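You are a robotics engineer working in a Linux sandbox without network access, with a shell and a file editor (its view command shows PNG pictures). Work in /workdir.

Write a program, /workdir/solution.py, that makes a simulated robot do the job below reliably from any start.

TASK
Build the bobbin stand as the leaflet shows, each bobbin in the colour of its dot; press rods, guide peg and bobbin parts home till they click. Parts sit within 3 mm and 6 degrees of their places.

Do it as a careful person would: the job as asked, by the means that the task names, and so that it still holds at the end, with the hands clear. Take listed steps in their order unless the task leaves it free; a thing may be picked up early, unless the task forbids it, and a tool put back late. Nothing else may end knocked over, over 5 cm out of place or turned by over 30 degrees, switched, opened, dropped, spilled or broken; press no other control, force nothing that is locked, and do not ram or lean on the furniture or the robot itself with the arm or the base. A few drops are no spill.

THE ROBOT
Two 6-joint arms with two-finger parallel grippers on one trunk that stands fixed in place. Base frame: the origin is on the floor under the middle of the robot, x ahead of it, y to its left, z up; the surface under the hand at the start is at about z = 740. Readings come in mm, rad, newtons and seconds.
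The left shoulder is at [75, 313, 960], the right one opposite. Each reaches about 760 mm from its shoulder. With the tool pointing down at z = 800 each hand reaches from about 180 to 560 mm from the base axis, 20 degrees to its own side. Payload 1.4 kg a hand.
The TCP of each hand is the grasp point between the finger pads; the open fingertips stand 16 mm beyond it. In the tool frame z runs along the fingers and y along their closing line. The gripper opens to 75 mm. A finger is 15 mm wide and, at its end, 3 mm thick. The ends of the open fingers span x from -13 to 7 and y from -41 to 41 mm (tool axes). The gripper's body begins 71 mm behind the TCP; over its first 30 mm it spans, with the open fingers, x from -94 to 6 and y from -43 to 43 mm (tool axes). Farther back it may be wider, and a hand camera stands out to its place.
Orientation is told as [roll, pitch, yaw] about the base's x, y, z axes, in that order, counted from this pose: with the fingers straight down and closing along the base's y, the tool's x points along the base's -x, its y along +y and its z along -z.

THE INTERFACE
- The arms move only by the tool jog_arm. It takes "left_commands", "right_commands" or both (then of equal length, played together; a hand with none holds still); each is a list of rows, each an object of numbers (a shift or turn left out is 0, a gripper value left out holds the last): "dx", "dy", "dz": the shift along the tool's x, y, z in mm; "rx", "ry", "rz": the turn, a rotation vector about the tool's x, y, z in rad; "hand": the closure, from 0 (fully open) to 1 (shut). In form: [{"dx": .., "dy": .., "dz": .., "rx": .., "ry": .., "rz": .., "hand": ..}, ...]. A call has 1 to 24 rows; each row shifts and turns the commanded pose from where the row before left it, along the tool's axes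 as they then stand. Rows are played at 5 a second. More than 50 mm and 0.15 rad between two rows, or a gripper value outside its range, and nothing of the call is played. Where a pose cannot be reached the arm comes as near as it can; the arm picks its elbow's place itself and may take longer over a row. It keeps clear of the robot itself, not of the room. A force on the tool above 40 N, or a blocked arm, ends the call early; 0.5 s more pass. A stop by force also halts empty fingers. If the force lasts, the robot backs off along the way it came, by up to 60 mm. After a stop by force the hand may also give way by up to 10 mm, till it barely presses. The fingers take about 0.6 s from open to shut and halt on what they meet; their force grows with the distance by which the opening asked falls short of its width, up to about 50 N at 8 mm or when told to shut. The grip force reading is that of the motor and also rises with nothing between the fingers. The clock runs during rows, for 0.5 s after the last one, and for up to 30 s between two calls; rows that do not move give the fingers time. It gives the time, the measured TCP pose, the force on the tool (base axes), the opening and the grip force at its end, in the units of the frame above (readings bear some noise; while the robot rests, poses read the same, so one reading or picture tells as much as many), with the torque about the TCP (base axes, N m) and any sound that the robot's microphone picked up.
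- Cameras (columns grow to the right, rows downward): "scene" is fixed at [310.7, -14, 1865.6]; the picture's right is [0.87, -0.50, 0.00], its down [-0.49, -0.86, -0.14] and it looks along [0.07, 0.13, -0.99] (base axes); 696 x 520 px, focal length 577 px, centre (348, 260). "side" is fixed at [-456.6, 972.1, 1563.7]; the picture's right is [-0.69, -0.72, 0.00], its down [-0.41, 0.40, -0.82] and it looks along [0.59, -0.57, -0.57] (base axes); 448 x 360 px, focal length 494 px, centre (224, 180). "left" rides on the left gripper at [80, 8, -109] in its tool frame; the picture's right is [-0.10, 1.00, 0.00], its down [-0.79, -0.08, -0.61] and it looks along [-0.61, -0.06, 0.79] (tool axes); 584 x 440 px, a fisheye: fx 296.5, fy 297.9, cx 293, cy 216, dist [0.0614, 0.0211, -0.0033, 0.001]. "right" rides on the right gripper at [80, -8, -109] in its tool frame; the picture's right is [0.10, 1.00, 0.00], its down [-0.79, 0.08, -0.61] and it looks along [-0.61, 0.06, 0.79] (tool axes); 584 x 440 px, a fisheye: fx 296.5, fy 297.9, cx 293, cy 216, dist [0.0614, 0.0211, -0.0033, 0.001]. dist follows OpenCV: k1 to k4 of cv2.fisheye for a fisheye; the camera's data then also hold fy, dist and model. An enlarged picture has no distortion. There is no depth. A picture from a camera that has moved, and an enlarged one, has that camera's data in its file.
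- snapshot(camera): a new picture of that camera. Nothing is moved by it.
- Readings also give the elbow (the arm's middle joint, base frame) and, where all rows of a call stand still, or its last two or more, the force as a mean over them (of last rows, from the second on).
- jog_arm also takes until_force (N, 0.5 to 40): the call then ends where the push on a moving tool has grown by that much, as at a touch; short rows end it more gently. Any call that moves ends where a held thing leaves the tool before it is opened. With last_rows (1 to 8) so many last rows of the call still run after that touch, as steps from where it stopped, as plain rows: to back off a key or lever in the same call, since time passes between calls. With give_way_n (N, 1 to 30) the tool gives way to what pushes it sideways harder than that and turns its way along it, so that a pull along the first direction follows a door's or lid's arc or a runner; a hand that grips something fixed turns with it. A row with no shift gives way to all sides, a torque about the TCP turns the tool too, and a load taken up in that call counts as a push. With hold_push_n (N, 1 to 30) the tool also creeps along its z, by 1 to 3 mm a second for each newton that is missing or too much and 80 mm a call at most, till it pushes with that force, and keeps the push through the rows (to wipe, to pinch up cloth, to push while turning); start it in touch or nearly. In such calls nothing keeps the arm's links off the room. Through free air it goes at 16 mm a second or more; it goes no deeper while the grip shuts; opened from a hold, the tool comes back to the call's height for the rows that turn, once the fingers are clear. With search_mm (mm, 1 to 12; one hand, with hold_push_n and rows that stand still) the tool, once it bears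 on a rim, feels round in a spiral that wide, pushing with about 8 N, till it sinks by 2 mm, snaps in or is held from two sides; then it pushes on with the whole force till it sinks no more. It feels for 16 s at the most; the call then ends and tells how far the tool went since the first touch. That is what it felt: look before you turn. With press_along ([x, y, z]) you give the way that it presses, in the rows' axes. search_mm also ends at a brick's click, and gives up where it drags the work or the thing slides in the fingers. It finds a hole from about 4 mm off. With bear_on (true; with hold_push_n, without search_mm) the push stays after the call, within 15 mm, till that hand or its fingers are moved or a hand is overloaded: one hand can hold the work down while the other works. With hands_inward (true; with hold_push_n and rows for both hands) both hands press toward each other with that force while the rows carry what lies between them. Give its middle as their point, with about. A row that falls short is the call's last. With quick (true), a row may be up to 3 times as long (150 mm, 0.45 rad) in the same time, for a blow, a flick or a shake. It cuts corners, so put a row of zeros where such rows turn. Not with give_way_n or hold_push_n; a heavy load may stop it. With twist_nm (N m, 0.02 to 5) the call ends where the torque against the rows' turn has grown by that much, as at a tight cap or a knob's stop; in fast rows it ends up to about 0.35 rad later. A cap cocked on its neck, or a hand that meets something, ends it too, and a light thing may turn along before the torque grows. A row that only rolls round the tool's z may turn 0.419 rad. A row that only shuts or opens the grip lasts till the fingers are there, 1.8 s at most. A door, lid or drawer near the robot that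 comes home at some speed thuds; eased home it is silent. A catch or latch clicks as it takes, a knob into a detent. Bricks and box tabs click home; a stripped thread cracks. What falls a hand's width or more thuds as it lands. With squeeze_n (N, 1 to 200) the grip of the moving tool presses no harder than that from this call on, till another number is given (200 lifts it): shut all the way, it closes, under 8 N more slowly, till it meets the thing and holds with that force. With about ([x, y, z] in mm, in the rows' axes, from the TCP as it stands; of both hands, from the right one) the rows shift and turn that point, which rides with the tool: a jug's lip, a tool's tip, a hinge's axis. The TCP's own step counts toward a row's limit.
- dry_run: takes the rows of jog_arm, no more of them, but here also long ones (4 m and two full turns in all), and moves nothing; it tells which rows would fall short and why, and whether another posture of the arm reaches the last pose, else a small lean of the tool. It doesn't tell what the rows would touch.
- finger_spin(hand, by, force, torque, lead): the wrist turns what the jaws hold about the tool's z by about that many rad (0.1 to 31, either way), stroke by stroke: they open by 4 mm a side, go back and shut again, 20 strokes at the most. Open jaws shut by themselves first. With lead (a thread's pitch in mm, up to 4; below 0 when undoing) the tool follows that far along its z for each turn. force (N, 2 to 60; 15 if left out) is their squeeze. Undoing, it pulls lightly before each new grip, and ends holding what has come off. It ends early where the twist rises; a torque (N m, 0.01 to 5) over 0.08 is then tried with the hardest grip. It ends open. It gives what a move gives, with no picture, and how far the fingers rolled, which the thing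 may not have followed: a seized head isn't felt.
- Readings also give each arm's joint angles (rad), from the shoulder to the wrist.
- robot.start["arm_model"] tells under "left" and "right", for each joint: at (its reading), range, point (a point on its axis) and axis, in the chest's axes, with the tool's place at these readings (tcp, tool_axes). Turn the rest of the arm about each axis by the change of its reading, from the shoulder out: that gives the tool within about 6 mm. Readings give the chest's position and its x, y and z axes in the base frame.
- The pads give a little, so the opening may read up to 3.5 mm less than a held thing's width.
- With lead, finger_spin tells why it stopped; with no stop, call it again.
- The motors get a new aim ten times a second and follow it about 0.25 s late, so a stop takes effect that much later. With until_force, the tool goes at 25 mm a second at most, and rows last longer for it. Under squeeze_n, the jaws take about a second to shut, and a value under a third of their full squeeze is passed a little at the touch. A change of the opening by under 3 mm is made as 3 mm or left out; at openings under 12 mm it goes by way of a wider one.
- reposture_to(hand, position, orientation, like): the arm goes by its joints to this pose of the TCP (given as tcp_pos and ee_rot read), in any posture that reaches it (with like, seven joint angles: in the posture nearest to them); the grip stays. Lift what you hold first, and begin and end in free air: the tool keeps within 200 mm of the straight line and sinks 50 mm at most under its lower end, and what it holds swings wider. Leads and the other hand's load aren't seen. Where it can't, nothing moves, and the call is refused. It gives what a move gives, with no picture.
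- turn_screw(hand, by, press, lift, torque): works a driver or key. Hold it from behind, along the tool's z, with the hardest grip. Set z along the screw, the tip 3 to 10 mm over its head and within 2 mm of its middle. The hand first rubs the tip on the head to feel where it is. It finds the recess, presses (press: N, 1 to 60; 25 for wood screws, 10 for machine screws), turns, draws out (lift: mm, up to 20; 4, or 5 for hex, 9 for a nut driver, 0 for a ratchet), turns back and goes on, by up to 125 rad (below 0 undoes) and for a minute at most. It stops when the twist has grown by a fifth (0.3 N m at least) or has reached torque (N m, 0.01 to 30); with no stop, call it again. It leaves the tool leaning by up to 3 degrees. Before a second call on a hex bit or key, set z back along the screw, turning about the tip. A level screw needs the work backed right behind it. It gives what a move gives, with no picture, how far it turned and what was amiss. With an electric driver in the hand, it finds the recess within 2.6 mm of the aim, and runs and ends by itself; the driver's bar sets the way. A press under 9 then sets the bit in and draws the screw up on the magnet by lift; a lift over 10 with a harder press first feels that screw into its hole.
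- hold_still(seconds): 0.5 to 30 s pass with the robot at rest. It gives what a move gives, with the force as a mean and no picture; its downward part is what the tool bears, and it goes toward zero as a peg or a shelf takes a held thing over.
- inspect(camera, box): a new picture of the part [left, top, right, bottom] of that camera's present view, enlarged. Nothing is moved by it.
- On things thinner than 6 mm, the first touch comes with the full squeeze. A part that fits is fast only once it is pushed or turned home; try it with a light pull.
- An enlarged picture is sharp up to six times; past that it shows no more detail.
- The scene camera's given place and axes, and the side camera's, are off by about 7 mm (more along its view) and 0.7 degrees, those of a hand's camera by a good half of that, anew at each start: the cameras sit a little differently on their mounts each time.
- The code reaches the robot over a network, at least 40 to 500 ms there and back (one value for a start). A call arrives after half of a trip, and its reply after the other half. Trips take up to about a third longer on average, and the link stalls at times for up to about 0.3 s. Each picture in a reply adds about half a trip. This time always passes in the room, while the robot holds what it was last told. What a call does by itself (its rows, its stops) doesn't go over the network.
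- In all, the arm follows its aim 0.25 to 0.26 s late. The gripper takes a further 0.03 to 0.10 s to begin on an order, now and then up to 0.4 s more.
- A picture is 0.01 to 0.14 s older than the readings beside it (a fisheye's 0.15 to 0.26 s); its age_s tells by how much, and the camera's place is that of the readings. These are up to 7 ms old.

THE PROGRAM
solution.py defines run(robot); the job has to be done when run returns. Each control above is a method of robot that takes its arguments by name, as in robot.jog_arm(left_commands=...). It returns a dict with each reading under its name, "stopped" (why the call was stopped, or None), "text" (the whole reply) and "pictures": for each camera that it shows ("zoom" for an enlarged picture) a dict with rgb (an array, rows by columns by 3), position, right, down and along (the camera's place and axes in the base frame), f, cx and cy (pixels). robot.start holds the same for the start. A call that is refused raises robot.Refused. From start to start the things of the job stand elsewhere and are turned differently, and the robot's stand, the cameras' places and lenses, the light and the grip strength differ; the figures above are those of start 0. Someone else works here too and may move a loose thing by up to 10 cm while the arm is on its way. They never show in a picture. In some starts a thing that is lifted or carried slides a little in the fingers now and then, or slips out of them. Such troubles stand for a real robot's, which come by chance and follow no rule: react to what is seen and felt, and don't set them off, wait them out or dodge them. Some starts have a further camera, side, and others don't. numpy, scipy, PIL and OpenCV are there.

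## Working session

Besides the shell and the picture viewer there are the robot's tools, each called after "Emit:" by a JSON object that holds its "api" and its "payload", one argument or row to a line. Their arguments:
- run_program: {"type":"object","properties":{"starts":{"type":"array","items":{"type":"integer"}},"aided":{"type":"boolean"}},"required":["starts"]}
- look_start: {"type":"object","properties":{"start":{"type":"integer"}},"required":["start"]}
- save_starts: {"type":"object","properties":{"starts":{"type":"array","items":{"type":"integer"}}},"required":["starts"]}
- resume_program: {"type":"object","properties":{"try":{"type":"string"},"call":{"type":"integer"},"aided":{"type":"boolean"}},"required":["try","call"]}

Start 0 reads:
time: 0.0
left_tcp_pos: [235.8, 489.6, 968.7]
left_ee_rot: [0.012, 0.0, -0.002]
left_ft_force: [0.1, -0.2, -0.6]
left_wrist_torque: [0.0, -0.02, 0.0]
left_grip_width: 75.0
left_finger_force: 0.0
left_joint angles: [-0.705, 0.063, 0.0, 1.806, 1.265, 1.58, -0.709]
left_elbow: [87.9, 323.9, 1223.0]
right_tcp_pos: [264.2, -69.0, 969.2]
right_ee_rot: [0.002, 0.0, 0.002]
right_ft_force: [-0.2, -0.4, -0.9]
right_wrist_torque: [0.01, -0.02, 0.01]
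right_grip_width: 75.0
right_finger_force: 0.0
right_joint angles: [0.749, 0.255, 0.0, 1.581, 1.306, 1.569, 0.747]
right_elbow: [123.1, -241.1, 1214.9]
chest position: [0.1, 0.1, 960.2]
chest axes: [[1.0, 0.0004, 0.0], [-0.0004, 1.0, 0.0], [0.0, 0.0, 1.0]]
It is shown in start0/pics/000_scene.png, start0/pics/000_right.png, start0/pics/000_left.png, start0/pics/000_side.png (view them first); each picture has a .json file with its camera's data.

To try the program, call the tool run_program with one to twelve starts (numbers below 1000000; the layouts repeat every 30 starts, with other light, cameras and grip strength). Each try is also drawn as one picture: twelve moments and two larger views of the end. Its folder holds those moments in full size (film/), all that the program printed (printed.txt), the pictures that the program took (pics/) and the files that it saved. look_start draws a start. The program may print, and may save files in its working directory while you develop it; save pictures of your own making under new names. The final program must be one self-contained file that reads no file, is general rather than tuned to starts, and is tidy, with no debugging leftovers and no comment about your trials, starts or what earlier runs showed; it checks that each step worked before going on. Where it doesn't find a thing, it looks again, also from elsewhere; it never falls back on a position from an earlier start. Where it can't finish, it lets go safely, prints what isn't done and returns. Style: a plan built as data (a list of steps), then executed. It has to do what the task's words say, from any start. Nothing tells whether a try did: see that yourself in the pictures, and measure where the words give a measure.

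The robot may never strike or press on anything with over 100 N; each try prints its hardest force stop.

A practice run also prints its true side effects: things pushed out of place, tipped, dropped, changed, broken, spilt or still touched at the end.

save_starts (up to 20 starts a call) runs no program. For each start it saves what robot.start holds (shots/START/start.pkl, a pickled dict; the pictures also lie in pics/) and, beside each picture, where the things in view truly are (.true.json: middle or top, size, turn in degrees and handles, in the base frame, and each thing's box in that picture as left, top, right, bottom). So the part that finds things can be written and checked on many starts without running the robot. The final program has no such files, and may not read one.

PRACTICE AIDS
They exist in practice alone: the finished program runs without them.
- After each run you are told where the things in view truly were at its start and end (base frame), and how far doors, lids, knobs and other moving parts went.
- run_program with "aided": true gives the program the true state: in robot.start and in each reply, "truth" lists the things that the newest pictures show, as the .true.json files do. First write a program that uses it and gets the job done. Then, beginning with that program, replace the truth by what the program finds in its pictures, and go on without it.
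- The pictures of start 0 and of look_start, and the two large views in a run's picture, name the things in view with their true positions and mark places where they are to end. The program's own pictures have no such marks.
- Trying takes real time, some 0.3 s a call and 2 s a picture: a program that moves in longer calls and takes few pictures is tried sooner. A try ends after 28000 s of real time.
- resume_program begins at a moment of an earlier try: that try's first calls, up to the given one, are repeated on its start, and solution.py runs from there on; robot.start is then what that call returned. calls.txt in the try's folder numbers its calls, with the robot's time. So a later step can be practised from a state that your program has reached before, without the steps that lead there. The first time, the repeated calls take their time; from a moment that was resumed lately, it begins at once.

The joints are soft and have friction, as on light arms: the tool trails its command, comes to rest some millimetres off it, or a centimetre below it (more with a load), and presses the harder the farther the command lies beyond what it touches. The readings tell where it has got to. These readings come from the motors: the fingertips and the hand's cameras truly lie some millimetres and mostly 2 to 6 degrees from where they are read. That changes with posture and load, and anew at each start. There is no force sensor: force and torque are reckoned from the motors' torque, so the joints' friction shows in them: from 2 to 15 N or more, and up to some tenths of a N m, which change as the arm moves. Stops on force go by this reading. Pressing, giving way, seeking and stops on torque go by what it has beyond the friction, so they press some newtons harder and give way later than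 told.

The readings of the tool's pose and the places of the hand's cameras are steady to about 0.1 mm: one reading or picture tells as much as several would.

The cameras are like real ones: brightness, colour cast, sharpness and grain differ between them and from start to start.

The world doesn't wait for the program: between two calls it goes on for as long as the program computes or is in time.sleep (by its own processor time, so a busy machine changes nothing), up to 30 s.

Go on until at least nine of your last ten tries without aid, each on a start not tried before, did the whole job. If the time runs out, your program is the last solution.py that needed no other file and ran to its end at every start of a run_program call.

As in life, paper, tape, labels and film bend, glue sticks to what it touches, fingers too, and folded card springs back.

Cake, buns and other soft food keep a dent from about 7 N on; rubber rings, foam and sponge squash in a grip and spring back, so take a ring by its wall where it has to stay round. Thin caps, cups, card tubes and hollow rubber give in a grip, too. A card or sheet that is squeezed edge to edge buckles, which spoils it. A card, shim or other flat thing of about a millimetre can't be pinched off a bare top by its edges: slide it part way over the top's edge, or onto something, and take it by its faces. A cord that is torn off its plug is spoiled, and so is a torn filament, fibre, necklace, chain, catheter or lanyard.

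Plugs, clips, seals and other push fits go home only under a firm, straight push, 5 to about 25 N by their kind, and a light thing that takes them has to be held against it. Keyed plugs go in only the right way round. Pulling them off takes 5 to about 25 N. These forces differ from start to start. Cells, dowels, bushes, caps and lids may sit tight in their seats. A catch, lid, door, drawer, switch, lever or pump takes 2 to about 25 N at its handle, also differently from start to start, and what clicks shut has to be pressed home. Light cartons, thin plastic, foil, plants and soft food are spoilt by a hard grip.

```bash
cd /workdir; ls -laR . | head -50; cat start0/pics/*.json; nproc; free -g; python3 -c "import cv2, numpy, scipy; print(cv2.__version__, numpy.__version__, scipy.__version__)"
```

```text
.:
total 16
drwxr-xr-x  4 agent agent 4096 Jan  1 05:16 .
drwxr-xr-x 22 root  root  4096 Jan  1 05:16 ..
drwxr-xr-x  2 agent agent 4096 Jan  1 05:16 pics
drwxr-xr-x  3 agent agent 4096 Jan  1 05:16 start0

./pics:
total 8
drwxr-xr-x 2 agent agent 4096 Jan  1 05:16 .
drwxr-xr-x 4 agent agent 4096 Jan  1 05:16 ..

./start0:
total 12
drwxr-xr-x 3 agent agent 4096 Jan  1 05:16 .
drwxr-xr-x 4 agent agent 4096 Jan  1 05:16 ..
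drwxr-xr-x 2 agent agent 4096 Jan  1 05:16 pics

./start0/pics:
total 1652
drwxr-xr-x 2 agent agent   4096 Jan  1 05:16 .
drwxr-xr-x 3 agent agent   4096 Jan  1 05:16 ..
-rw-r--r-- 1 agent agent    272 Jan  1  1970 000_left.json
-rw-r--r-- 1 agent agent 421840 Jan  1  1970 000_left.png
-rw-r--r-- 1 agent agent    271 Jan  1  1970 000_right.json
-rw-r--r-- 1 agent agent 405654 Jan  1  1970 000_right.png
-rw-r--r-- 1 agent agent    196 Jan  1  1970 000_scene.json
-rw-r--r-- 1 agent agent 575376 Jan  1  1970 000_scene.png
-rw-r--r-- 1 agent agent    195 Jan  1  1970 000_side.json
-rw-r--r-- 1 agent agent 254450 Jan  1  1970 000_side.png
{"position": [155.3, 496.0, 1078.9], "right": [0.0979, 0.9951, 0.0112], "down": [0.7863, -0.0843, 0.6121], "along": [0.6101, -0.0512, -0.7907], "f": 296.5, "cx": 293.0, "cy": 216.0, "fy": 297.9, "dist": [0.0614, 0.0211, -0.0033, 0.001], "model": "fisheye", "age_s": 0.208}{"position": [184.8, -78.3, 1077.9], "right": [-0.1005, 0.9949, 0.0008], "down": [0.7855, 0.0788, 0.6137], "along": [0.6106, 0.0623, -0.7896], "f": 296.5, "cx": 293.0, "cy": 216.0, "fy": 297.9, "dist": [0.0614, 0.0211, -0.0033, 0.001], "model": "fisheye", "age_s": 0.236}{"position": [310.7, -14.0, 1865.6], "right": [0.8667, -0.4988, 0.0], "down": [-0.4935, -0.8576, -0.1446], "along": [0.0721, 0.1253, -0.9895], "f": 577.4, "cx": 348.0, "cy": 260.0, "age_s": 0.102}{"position": [-456.6, 972.1, 1563.7], "right": [-0.6938, -0.7201, 0.0], "down": [-0.4122, 0.3971, -0.82], "along": [0.5905, -0.569, -0.5723], "f": 494.5, "cx": 224.0, "cy": 180.0, "age_s": 0.102}2
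               total        used        free      shared  buff/cache   available
Mem:               3           0           3           0           0           3
Swap:              0           0           0
4.12.0 2.3.5 1.16.1
```

View /workdir/start0/pics/000_scene.png

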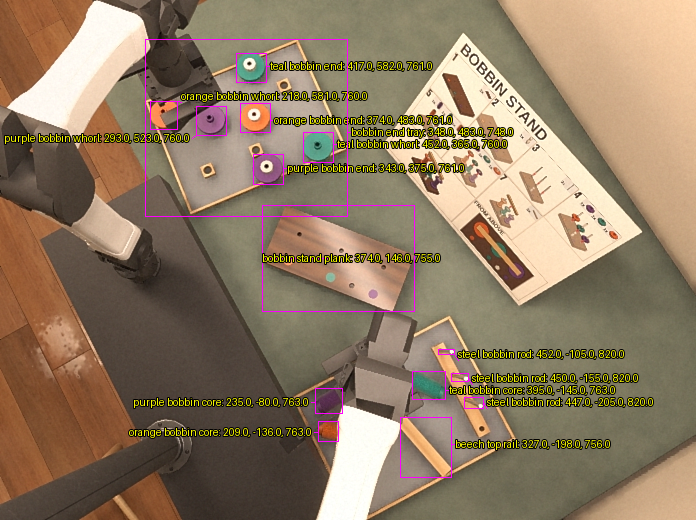

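View /workdir/start0/pics/000_right.png

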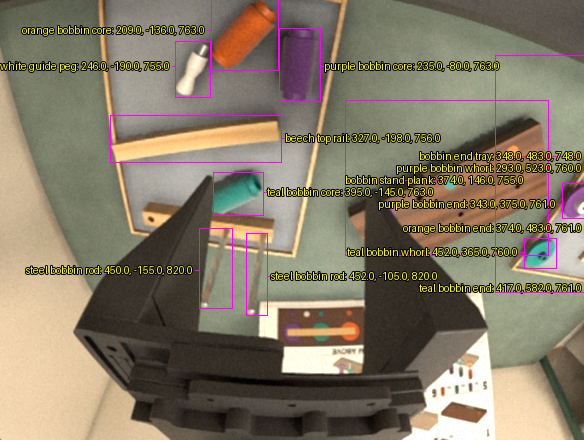

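View /workdir/start0/pics/000_left.png

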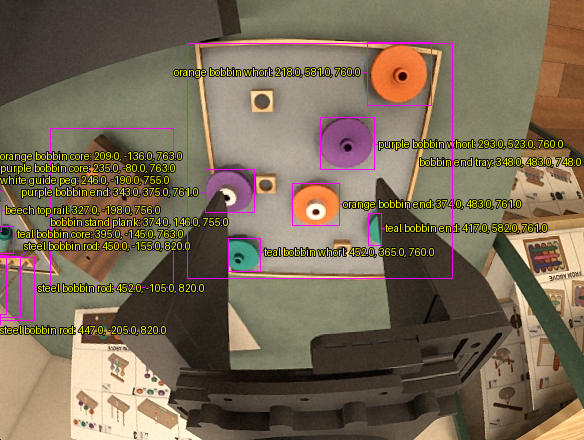

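View /workdir/start0/pics/000_side.png

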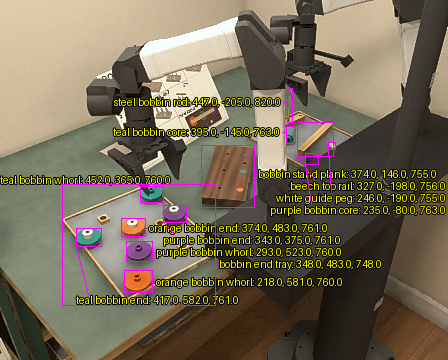

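Emit:
{"api": "save_starts", "payload": {
  "starts": [0,1,2,3,4,5,6,7,8,9,10,11,12,13,14,15,16,17,18,19]
}}

```text
shots/0: start.pkl, pics/000_scene.true.json, pics/000_right.true.json, pics/000_left.true.json, pics/000_side.true.json
shots/1: start.pkl, pics/000_scene.true.json, pics/000_right.true.json, pics/000_left.true.json, pics/000_side.true.json
shots/2: start.pkl, pics/000_scene.true.json, pics/000_right.true.json, pics/000_left.true.json, pics/000_side.true.json
shots/3: start.pkl, pics/000_scene.true.json, pics/000_right.true.json, pics/000_left.true.json, pics/000_side.true.json
shots/4: start.pkl, pics/000_scene.true.json, pics/000_right.true.json, pics/000_left.true.json, pics/000_side.true.json
shots/5: start.pkl, pics/000_scene.true.json, pics/000_right.true.json, pics/000_left.true.json, pics/000_side.true.json
shots/6: start.pkl, pics/000_scene.true.json, pics/000_right.true.json, pics/000_left.true.json, pics/000_side.true.json
shots/7: start.pkl, pics/000_scene.true.json, pics/000_right.true.json, pics/000_left.true.json, pics/000_side.true.json
shots/8: start.pkl, pics/000_scene.true.json, pics/000_right.true.json, pics/000_left.true.json, pics/000_side.true.json
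shots/9: start.pkl, pics/000_scene.true.json, pics/000_right.true.json, pics/000_left.true.json, pics/000_side.true.json
shots/10: start.pkl, pics/000_scene.true.json, pics/000_right.true.json, pics/000_left.true.json, pics/000_side.true.json
shots/11: start.pkl, pics/000_scene.true.json, pics/000_right.true.json, pics/000_left.true.json, pics/000_side.true.json
shots/12: start.pkl, pics/000_scene.true.json, pics/000_right.true.json, pics/000_left.true.json, pics/000_side.true.json
shots/13: start.pkl, pics/000_scene.true.json, pics/000_right.true.json, pics/000_left.true.json, pics/000_side.true.json
shots/14: start.pkl, pics/000_scene.true.json, pics/000_right.true.json, pics/000_left.true.json, pics/000_side.true.json
shots/15: start.pkl, pics/000_scene.true.json, pics/000_right.true.json, pics/000_left.true.json, pics/000_side.true.json
shots/16: start.pkl, pics/000_scene.true.json, pics/000_right.true.json, pics/000_left.true.json, pics/000_side.true.json
shots/17: start.pkl, pics/000_scene.true.json, pics/000_right.true.json, pics/000_left.true.json, pics/000_side.true.json
shots/18: start.pkl, pics/000_scene.true.json, pics/000_right.true.json, pics/000_left.true.json, pics/000_side.true.json
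shots/19: start.pkl, pics/000_scene.true.json, pics/000_right.true.json, pics/000_left.true.json, pics/000_side.true.json
```

```bash
cd /workdir; cat > solution.py <<'EOF'
import pickle
def run(robot):
    print({k:(v if k!='pictures' else list(v)) for k,v in robot.start.items()})
    r=robot.inspect(camera="scene", box=[390,20,650,320])
    print(r['text'])
    print({k:v for k,v in r['pictures']['zoom'].items() if k!='rgb'}, r['pictures']['zoom']['rgb'].shape)
    for b in ([420,30,540,150],[480,110,600,230],[530,160,650,280],[400,110,520,230],[450,190,570,310],[260,200,420,320]):
        robot.inspect(camera="scene", box=b)
EOF
```

```text
(no output)
```

Emit:
{"api": "run_program", "payload": {
  "starts": [0],
  "aided": true
}}

```text
start 0: the program ran to its end; ended at 1 s after 7 calls; force stops 0; side effects: none; picture: runs/002_start0/film.png
truly, at the start (base frame, mm): bobbin stand plank middle [374.0, 146.0, 755.0], turned -52.0 degrees; orange bobbin whorl middle [218.0, 581.0, 760.0], turned -97.0 degrees; teal bobbin whorl middle [452.0, 365.0, 760.0], turned 131.0 degrees; purple bobbin whorl middle [293.0, 523.0, 760.0], turned 179.0 degrees; beech top rail middle [327.0, -198.0, 756.0], turned -79.0 degrees; white guide peg middle [246.0, -190.0, 755.0], turned -118.0 degrees; steel bobbin rod middle [452.0, -105.0, 820.0], turned -93.0 degrees; orange bobbin core middle [209.0, -136.0, 763.0], turned -130.0 degrees; orange bobbin end middle [374.0, 483.0, 761.0], turned -168.0 degrees; steel bobbin rod middle [450.0, -155.0, 820.0], turned -93.0 degrees; teal bobbin core middle [395.0, -145.0, 763.0], turned -146.0 degrees; teal bobbin end middle [417.0, 582.0, 761.0], turned -177.0 degrees; steel bobbin rod middle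 [447.0, -205.0, 820.0], turned -93.0 degrees; purple bobbin core middle [235.0, -80.0, 763.0], turned -91.0 degrees; purple bobbin end middle [343.0, 375.0, 761.0], turned -180.0 degrees; bobbin end tray middle [348.0, 483.0, 748.0], turned -97.0 degrees
truly, at the end (base frame, mm): bobbin stand plank middle [374.0, 146.0, 755.0], turned -52.0 degrees; orange bobbin whorl middle [218.0, 581.0, 760.0], turned -97.0 degrees; teal bobbin whorl middle [452.0, 365.0, 760.0], turned 131.0 degrees; purple bobbin whorl middle [293.0, 523.0, 760.0], turned 179.0 degrees; beech top rail middle [327.0, -198.0, 756.0], turned -79.0 degrees; white guide peg middle [246.0, -190.0, 755.0], turned -118.0 degrees; steel bobbin rod middle [452.0, -105.0, 820.0], turned -93.0 degrees; orange bobbin core middle [209.0, -136.0, 763.0], turned -130.0 degrees; orange bobbin end middle [374.0, 483.0, 761.0], turned -168.0 degrees; steel bobbin rod middle [450.0, -155.0, 820.0], turned -93.0 degrees; teal bobbin core middle [395.0, -145.0, 763.0], turned -146.0 degrees; teal bobbin end middle [417.0, 582.0, 761.0], turned -177.0 degrees; steel bobbin rod middle [447.0, -205.0, 820.0], turned -93.0 degrees; purple bobbin core middle [235.0, -80.0, 763.0], turned -91.0 degrees; purple bobbin end middle [343.0, 375.0, 761.0], turned -180.0 degrees; bobbin end tray middle [348.0, 483.0, 748.0], turned -97.0 degrees
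, 60.0, 30.0], 'yaw': -177.0, 'tilt': 0, 'foot_top_z': [746.0, 776.0]}, {'name': 'steel bobbin rod', 'centre': [447.0, -205.0, 820.0], 'size': [8.0, 8.0, 148.0], 'yaw': -93.0, 'tilt': 0, 'foot_top_z': [746.0, 894.0]}, {'name': 'purple bobbin core', 'centre': [235.0, -80.0, 763.0], 'size': [33.0, 33.0, 70.0], 'yaw': -91.0, 'tilt': 90, 'foot_top_z': [744.0, 781.0]}, {'name': 'purple bobbin end', 'centre': [343.0, 375.0, 761.0], 'size': [60.0, 60.0, 30.0], 'yaw': -180.0, 'tilt': 0, 'foot_top_z': [746.0, 776.0]}, {'name': 'bobbin end tray', 'centre': [348.0, 483.0, 748.0], 'size': [260.0, 340.0, 17.0], 'yaw': -97.0, 'tilt': 0, 'foot_top_z': [740.0, 757.0]}], 'pictures': ['scene', 'right', 'left', 'side'], 'arm_model': {'left': {'at': [-0.70581, 0.06318, 0.0, 1.80554, 1.26536, 1.5797, -0.70791], 'range': [[-2.58309, 3.01942], [-1.53589, 2.05949], [0.0, 0.0], [0.03491, 3.05433], [-1.53589, 1.53589], [0.03491, 3.10669], [-2.05949, 2.05949]], 'point': [[60.0, 300.0, -40.9], [75.2, 313.0, 0.0], [75.2, 313.0, 0.0], [87.9, 323.8, 263.5], [279.6, 487.1, 248.9], [310.1, 513.1, 175.2], [280.0, 487.9, 139.6]], 'axis': [[0.0, 0.0, -1.0], [-0.6486, 0.7611, 0.0], [0.0, 0.0, 0.0], [-0.6486, 0.7611, 0.0], [-0.6486, 0.7611, 0.0], [0.7611, 0.6486, 0.0074], [0.0001, -0.0116, 0.9999]], 'slides': [False, False, False, False, False, False, False], 'tcp': [236.0, 489.5, 8.6], 'tool_axes': [[-1.0, 0.002, 0.0002], [0.002, 0.9999, 0.0116], [-0.0001, 0.0116, -0.9999]]}, 'right': {'at': [0.74892, 0.25499, 0.0, 1.58057, 1.30481, 1.56992, 0.74735], 'range': [[-2.58309, 3.01942], [-1.53589, 2.05949], [0.0, 0.0], [0.03491, 3.05433], [-1.53589, 1.53589], [0.03491, 3.10669], [-2.05949, 2.05949]], 'point': [[60.0, -300.0, -40.9], [74.6, -286.4, 0.0], [74.6, -286.4, 0.0], [123.4, -241.0, 255.5], [308.1, -69.3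, 249.3], [337.1, -42.4, 175.3], [308.2, -69.2, 140.0]], 'axis': [[0.0, 0.0, 1.0], [-0.6809, 0.7324, 0.0], [0.0, 0.0, 0.0], [-0.6809, 0.7324, 0.0], [-0.6809, 0.7324, 0.0], [-0.7324, -0.6809, -0.0013], [0.0004, 0.0016, -1.0]], 'slides': [False, False, False, False, False, False, False], 'tcp': [264.2, -69.1, 9.0], 'tool_axes': [[-1.0, -0.0017, -0.0004], [-0.0017, 1.0, 0.0016], [0.0004, 0.0016, -1.0]]}}}
1.73 times; it has an f, cx and cy of its own
{'position': array([ 310.7,  -14. , 1865.6]), 'right': array([ 0.8667, -0.4988,  0.    ]), 'down': array([-0.4935, -0.8576, -0.1446]), 'along': array([ 0.0721,  0.1253, -0.9895]), 'f': 1000.7, 'cx': 92.8, 'cy': 416.0, 'age_s': 0.049} (520, 696, 3)
```

```bash
cd /workdir; ls -R runs | head -60; cat runs/002_start0/printed.txt | head -c 7000; cat runs/002_start0/calls.txt; cat shots/0/pics/000_scene.true.json
```

```text
runs:
002_start0

runs/002_start0:
calls.txt
film
film.png
pics
printed.txt
solution.py

runs/002_start0/film:
00_0s.png
01_0s.png
02_0s.png
03_0s.png
04_0s.png
05_0s.png
06_1s.png
07_1s.png
08_1s.png
09_1s.png
10_1s.png
11_1s.png

runs/002_start0/pics:
000_left.json
000_left.png
000_right.json
000_right.png
000_scene.json
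000_scene.png
000_side.json
000_side.png
001_zoom.json
001_zoom.png
002_zoom.json
002_zoom.png
003_zoom.json
003_zoom.png
004_zoom.json
004_zoom.png
005_zoom.json
005_zoom.png
006_zoom.json
006_zoom.png
007_zoom.json
007_zoom.png
{'stopped': None, 'text': 'time: 0.0\nleft_tcp_pos: [235.8, 489.6, 968.7]\nleft_ee_rot: [0.012, 0.0, -0.002]\nleft_ft_force: [0.1, -0.2, -0.6]\nleft_wrist_torque: [0.0, -0.02, 0.0]\nleft_grip_width: 75.0\nleft_finger_force: 0.0\nleft_joint angles: [-0.705, 0.063, 0.0, 1.806, 1.265, 1.58, -0.709]\nleft_elbow: [87.9, 323.9, 1223.0]\nright_tcp_pos: [264.2, -69.0, 969.2]\nright_ee_rot: [0.002, 0.0, 0.002]\nright_ft_force: [-0.2, -0.4, -0.9]\nright_wrist_torque: [0.01, -0.02, 0.01]\nright_grip_width: 75.0\nright_finger_force: 0.0\nright_joint angles: [0.749, 0.255, 0.0, 1.581, 1.306, 1.569, 0.747]\nright_elbow: [123.1, -241.1, 1214.9]\nchest position: [0.1, 0.1, 960.2]\nchest axes: [[1.0, 0.0004, 0.0], [-0.0004, 1.0, 0.0], [0.0, 0.0, 1.0]]', 'time': 0.0, 'left_tcp_pos': [235.8, 489.6, 968.7], 'left_ee_rot': [0.012, 0.0, -0.002], 'left_ft_force': [0.1, -0.2, -0.6], 'left_wrist_torque': [0.0, -0.02, 0.0], 'left_grip_width': 75.0, 'left_finger_force': 0.0, 'left_joint angles': [-0.705, 0.063, 0.0, 1.806, 1.265, 1.58, -0.709], 'left_elbow': [87.9, 323.9, 1223.0], 'right_tcp_pos': [264.2, -69.0, 969.2], 'right_ee_rot': [0.002, 0.0, 0.002], 'right_ft_force': [-0.2, -0.4, -0.9], 'right_wrist_torque': [0.01, -0.02, 0.01], 'right_grip_width': 75.0, 'right_finger_force': 0.0, 'right_joint angles': [0.749, 0.255, 0.0, 1.581, 1.306, 1.569, 0.747], 'right_elbow': [123.1, -241.1, 1214.9], 'chest position': [0.1, 0.1, 960.2], 'chest axes': [[1.0, 0.0004, 0.0], [-0.0004, 1.0, 0.0], [0.0, 0.0, 1.0]], 'truth': [{'name': 'bobbin stand plank', 'centre': [374.0, 146.0, 755.0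], 'size': [270.0, 120.0, 30.0], 'yaw': -52.0, 'tilt': 0, 'foot_top_z': [740.0, 770.0]}, {'name': 'orange bobbin whorl', 'centre': [218.0, 581.0, 760.0], 'size': [60.0, 60.0, 28.0], 'yaw': -97.0, 'tilt': 0, 'foot_top_z': [746.0, 774.0]}, {'name': 'teal bobbin whorl', 'centre': [452.0, 365.0, 760.0], 'size': [60.0, 60.0, 28.0], 'yaw': 131.0, 'tilt': 0, 'foot_top_z': [746.0, 774.0]}, {'name': 'purple bobbin whorl', 'centre': [293.0, 523.0, 760.0], 'size': [60.0, 60.0, 28.0], 'yaw': 179.0, 'tilt': 0, 'foot_top_z': [746.0, 774.0]}, {'name': 'beech top rail', 'centre': [327.0, -198.0, 756.0], 'size': [210.0, 22.0, 20.0], 'yaw': -79.0, 'tilt': 0, 'foot_top_z': [746.0, 766.0]}, {'name': 'white guide peg', 'centre': [246.0, -190.0, 755.0], 'size': [18.0, 18.0, 60.0], 'yaw': -118.0, 'tilt': 90, 'foot_top_z': [745.0, 765.0]}, {'name': 'steel bobbin rod', 'centre': [452.0, -105.0, 820.0], 'size': [8.0, 8.0, 148.0], 'yaw': -93.0, 'tilt': 0, 'foot_top_z': [746.0, 894.0]}, {'name': 'orange bobbin core', 'centre': [209.0, -136.0, 763.0], 'size': [33.0, 33.0, 70.0], 'yaw': -130.0, 'tilt': 90, 'foot_top_z': [739.0, 786.0]}, {'name': 'orange bobbin end', 'centre': [374.0, 483.0, 761.0], 'size': [60.0, 60.0, 30.0], 'yaw': -168.0, 'tilt': 0, 'foot_top_z': [746.0, 776.0]}, {'name': 'steel bobbin rod', 'centre': [450.0, -155.0, 820.0], 'size': [8.0, 8.0, 148.0], 'yaw': -93.0, 'tilt': 0, 'foot_top_z': [746.0, 894.0]}, {'name': 'teal bobbin core', 'centre': [395.0, -145.0, 763.0], 'size': [33.0, 33.0, 70.0], 'yaw': -146.0, 'tilt': 90, 'foot_top_z': [740.0, 785.0]}, {'name': 'teal bobbin end', 'centre': [417.0, 582.0, 761.0], 'size': [60.0, 60.0, 30.0], 'yaw': -177.0, 'tilt': 0, 'foot_top_z': [746.0, 776.0]}, {'name': 'steel bobbin rod', 'centre': [447.0, -205.0, 820.0], 'size': [8.0, 8.0, 148.0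], 'yaw': -93.0, 'tilt': 0, 'foot_top_z': [746.0, 894.0]}, {'name': 'purple bobbin core', 'centre': [235.0, -80.0, 763.0], 'size': [33.0, 33.0, 70.0], 'yaw': -91.0, 'tilt': 90, 'foot_top_z': [744.0, 781.0]}, {'name': 'purple bobbin end', 'centre': [343.0, 375.0, 761.0], 'size': [60.0, 60.0, 30.0], 'yaw': -180.0, 'tilt': 0, 'foot_top_z': [746.0, 776.0]}, {'name': 'bobbin end tray', 'centre': [348.0, 483.0, 748.0], 'size': [260.0, 340.0, 17.0], 'yaw': -97.0, 'tilt': 0, 'foot_top_z': [740.0, 757.0]}], 'pictures': ['scene', 'right', 'left', 'side'], 'arm_model': {'left': {'at': [-0.70581, 0.06318, 0.0, 1.80554, 1.26536, 1.5797, -0.70791], 'range': [[-2.58309, 3.01942], [-1.53589, 2.05949], [0.0, 0.0], [0.03491, 3.05433], [-1.53589, 1.53589], [0.03491, 3.10669], [-2.05949, 2.05949]], 'point': [[60.0, 300.0, -40.9], [75.2, 313.0, 0.0], [75.2, 313.0, 0.0], [87.9, 323.8, 263.5], [279.6, 487.1, 248.9], [310.1, 513.1, 175.2], [280.0, 487.9, 139.6]], 'axis': [[0.0, 0.0, -1.0], [-0.6486, 0.7611, 0.0], [0.0, 0.0, 0.0], [-0.6486, 0.7611, 0.0], [-0.6486, 0.7611, 0.0], [0.7611, 0.6486, 0.0074], [0.0001, -0.0116, 0.9999]], 'slides': [False, False, False, False, False, False, False], 'tcp': [236.0, 489.5, 8.6], 'tool_axes': [[-1.0, 0.002, 0.0002], [0.002, 0.9999, 0.0116], [-0.0001, 0.0116, -0.9999]]}, 'right': {'at': [0.74892, 0.25499, 0.0, 1.58057, 1.30481, 1.56992, 0.74735], 'range': [[-2.58309, 3.01942], [-1.53589, 2.05949], [0.0, 0.0], [0.03491, 3.05433], [-1.53589, 1.53589], [0.03491, 3.10669], [-2.05949, 2.05949]], 'point': [[60.0, -300.0, -40.9], [74.6, -286.4, 0.0], [74.6, -286.4, 0.0], [123.4, -241.0, 255.5], [308.1, -69.3, 249.3], [337.1, -42.4, 175.3], [308.2, -69.2, 140.0]], 'axis': [[0.0, 0.0, 1.0], [-0.6809, 0.7324, 0.0], [0.0, 0.0, 0.0], [-0.6809, 0.7324, 0.0], [-0.6809, 0.7324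, 0.0], [-0.7324, -0.6809, -0.0013], [0.0004, 0.0016, -1.0]], 'slides': [False, False, False, False, False, False, False], 'tcp': [264.2, -69.1, 9.0], 'tool_axes': [[-1.0, -0.0017, -0.0004], [-0.0017, 1.0, 0.0016], [0.0004, 0.0016, -1.0]]}}}
1.73 times; it has an f, cx and cy of its own
{'position': array([ 310.7,  -14. , 1865.6]), 'right': array([ 0.8667, -0.4988,  0.    ]), 'down': array([-0.4935, -0.8576, -0.1446]), 'along': array([ 0.0721,  0.1253, -0.9895]), 'f': 1000.7, 'cx': 92.8, 'cy': 416.0, 'age_s': 0.049} (520, 696, 3)
1 0.1 s inspect
2 0.2 s inspect
3 0.3 s inspect
4 0.5 s inspect
5 0.6 s inspect
6 0.7 s inspect
7 0.8 s inspect
{"time_s": 0.0, "things": [{"name": "bobbin stand plank", "centre": [374.0, 146.0, 755.0], "size": [270.0, 120.0, 30.0], "yaw": -52.0, "tilt": 0, "foot_top_z": [740.0, 770.0], "box": [262, 205, 414, 311]}, {"name": "orange bobbin whorl", "centre": [218.0, 581.0, 760.0], "size": [60.0, 60.0, 28.0], "yaw": -97.0, "tilt": 0, "foot_top_z": [746.0, 774.0], "box": [150, 101, 177, 129]}, {"name": "teal bobbin whorl", "centre": [452.0, 365.0, 760.0], "size": [60.0, 60.0, 28.0], "yaw": 131.0, "tilt": 0, "foot_top_z": [746.0, 774.0], "box": [303, 132, 333, 162]}, {"name": "purple bobbin whorl", "centre": [293.0, 523.0, 760.0], "size": [60.0, 60.0, 28.0], "yaw": 179.0, "tilt": 0, "foot_top_z": [746.0, 774.0], "box": [196, 106, 226, 135]}, {"name": "beech top rail", "centre": [327.0, -198.0, 756.0], "size": [210.0, 22.0, 20.0], "yaw": -79.0, "tilt": 0, "foot_top_z": [746.0, 766.0], "box": [400, 417, 451, 477]}, {"name": "white guide peg", "centre": [246.0, -190.0, 755.0], "size": [18.0, 18.0, 60.0], "yaw": -118.0, "tilt": 90, "foot_top_z": [745.0, 765.0]}, {"name": "steel bobbin rod", "centre": [452.0, -105.0, 820.0], "size": [8.0, 8.0, 148.0], "yaw":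 -93.0, "tilt": 0, "foot_top_z": [746.0, 894.0], "box": [438, 349, 454, 354]}, {"name": "orange bobbin core", "centre": [209.0, -136.0, 763.0], "size": [33.0, 33.0, 70.0], "yaw": -130.0, "tilt": 90, "foot_top_z": [739.0, 786.0], "box": [318, 421, 338, 441]}, {"name": "orange bobbin end", "centre": [374.0, 483.0, 761.0], "size": [60.0, 60.0, 30.0], "yaw": -168.0, "tilt": 0, "foot_top_z": [746.0, 776.0], "box": [240, 103, 270, 132]}, {"name": "steel bobbin rod", "centre": [450.0, -155.0, 820.0], "size": [8.0, 8.0, 148.0], "yaw": -93.0, "tilt": 0, "foot_top_z": [746.0, 894.0], "box": [451, 373, 468, 381]}, {"name": "teal bobbin core", "centre": [395.0, -145.0, 763.0], "size": [33.0, 33.0, 70.0], "yaw": -146.0, "tilt": 90, "foot_top_z": [740.0, 785.0], "box": [412, 371, 445, 399]}, {"name": "teal bobbin end", "centre": [417.0, 582.0, 761.0], "size": [60.0, 60.0, 30.0], "yaw": -177.0, "tilt": 0, "foot_top_z": [746.0, 776.0], "box": [236, 53, 266, 82]}, {"name": "steel bobbin rod", "centre": [447.0, -205.0, 820.0], "size": [8.0, 8.0, 148.0], "yaw": -93.0, "tilt": 0, "foot_top_z": [746.0, 894.0], "box": [464, 397, 483, 408]}, {"name": "purple bobbin core", "centre": [235.0, -80.0, 763.0], "size": [33.0, 33.0, 70.0], "yaw": -91.0, "tilt": 90, "foot_top_z": [744.0, 781.0], "box": [315, 388, 342, 413]}, {"name": "purple bobbin end", "centre": [343.0, 375.0, 761.0], "size": [60.0, 60.0, 30.0], "yaw": -180.0, "tilt": 0, "foot_top_z": [746.0, 776.0], "box": [253, 154, 283, 184]}, {"name": "bobbin end tray", "centre": [348.0, 483.0, 748.0], "size": [260.0, 340.0, 17.0], "yaw": -97.0, "tilt": 0, "foot_top_z": [740.0, 757.0], "box": [145, 39, 347, 216]}]}
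```

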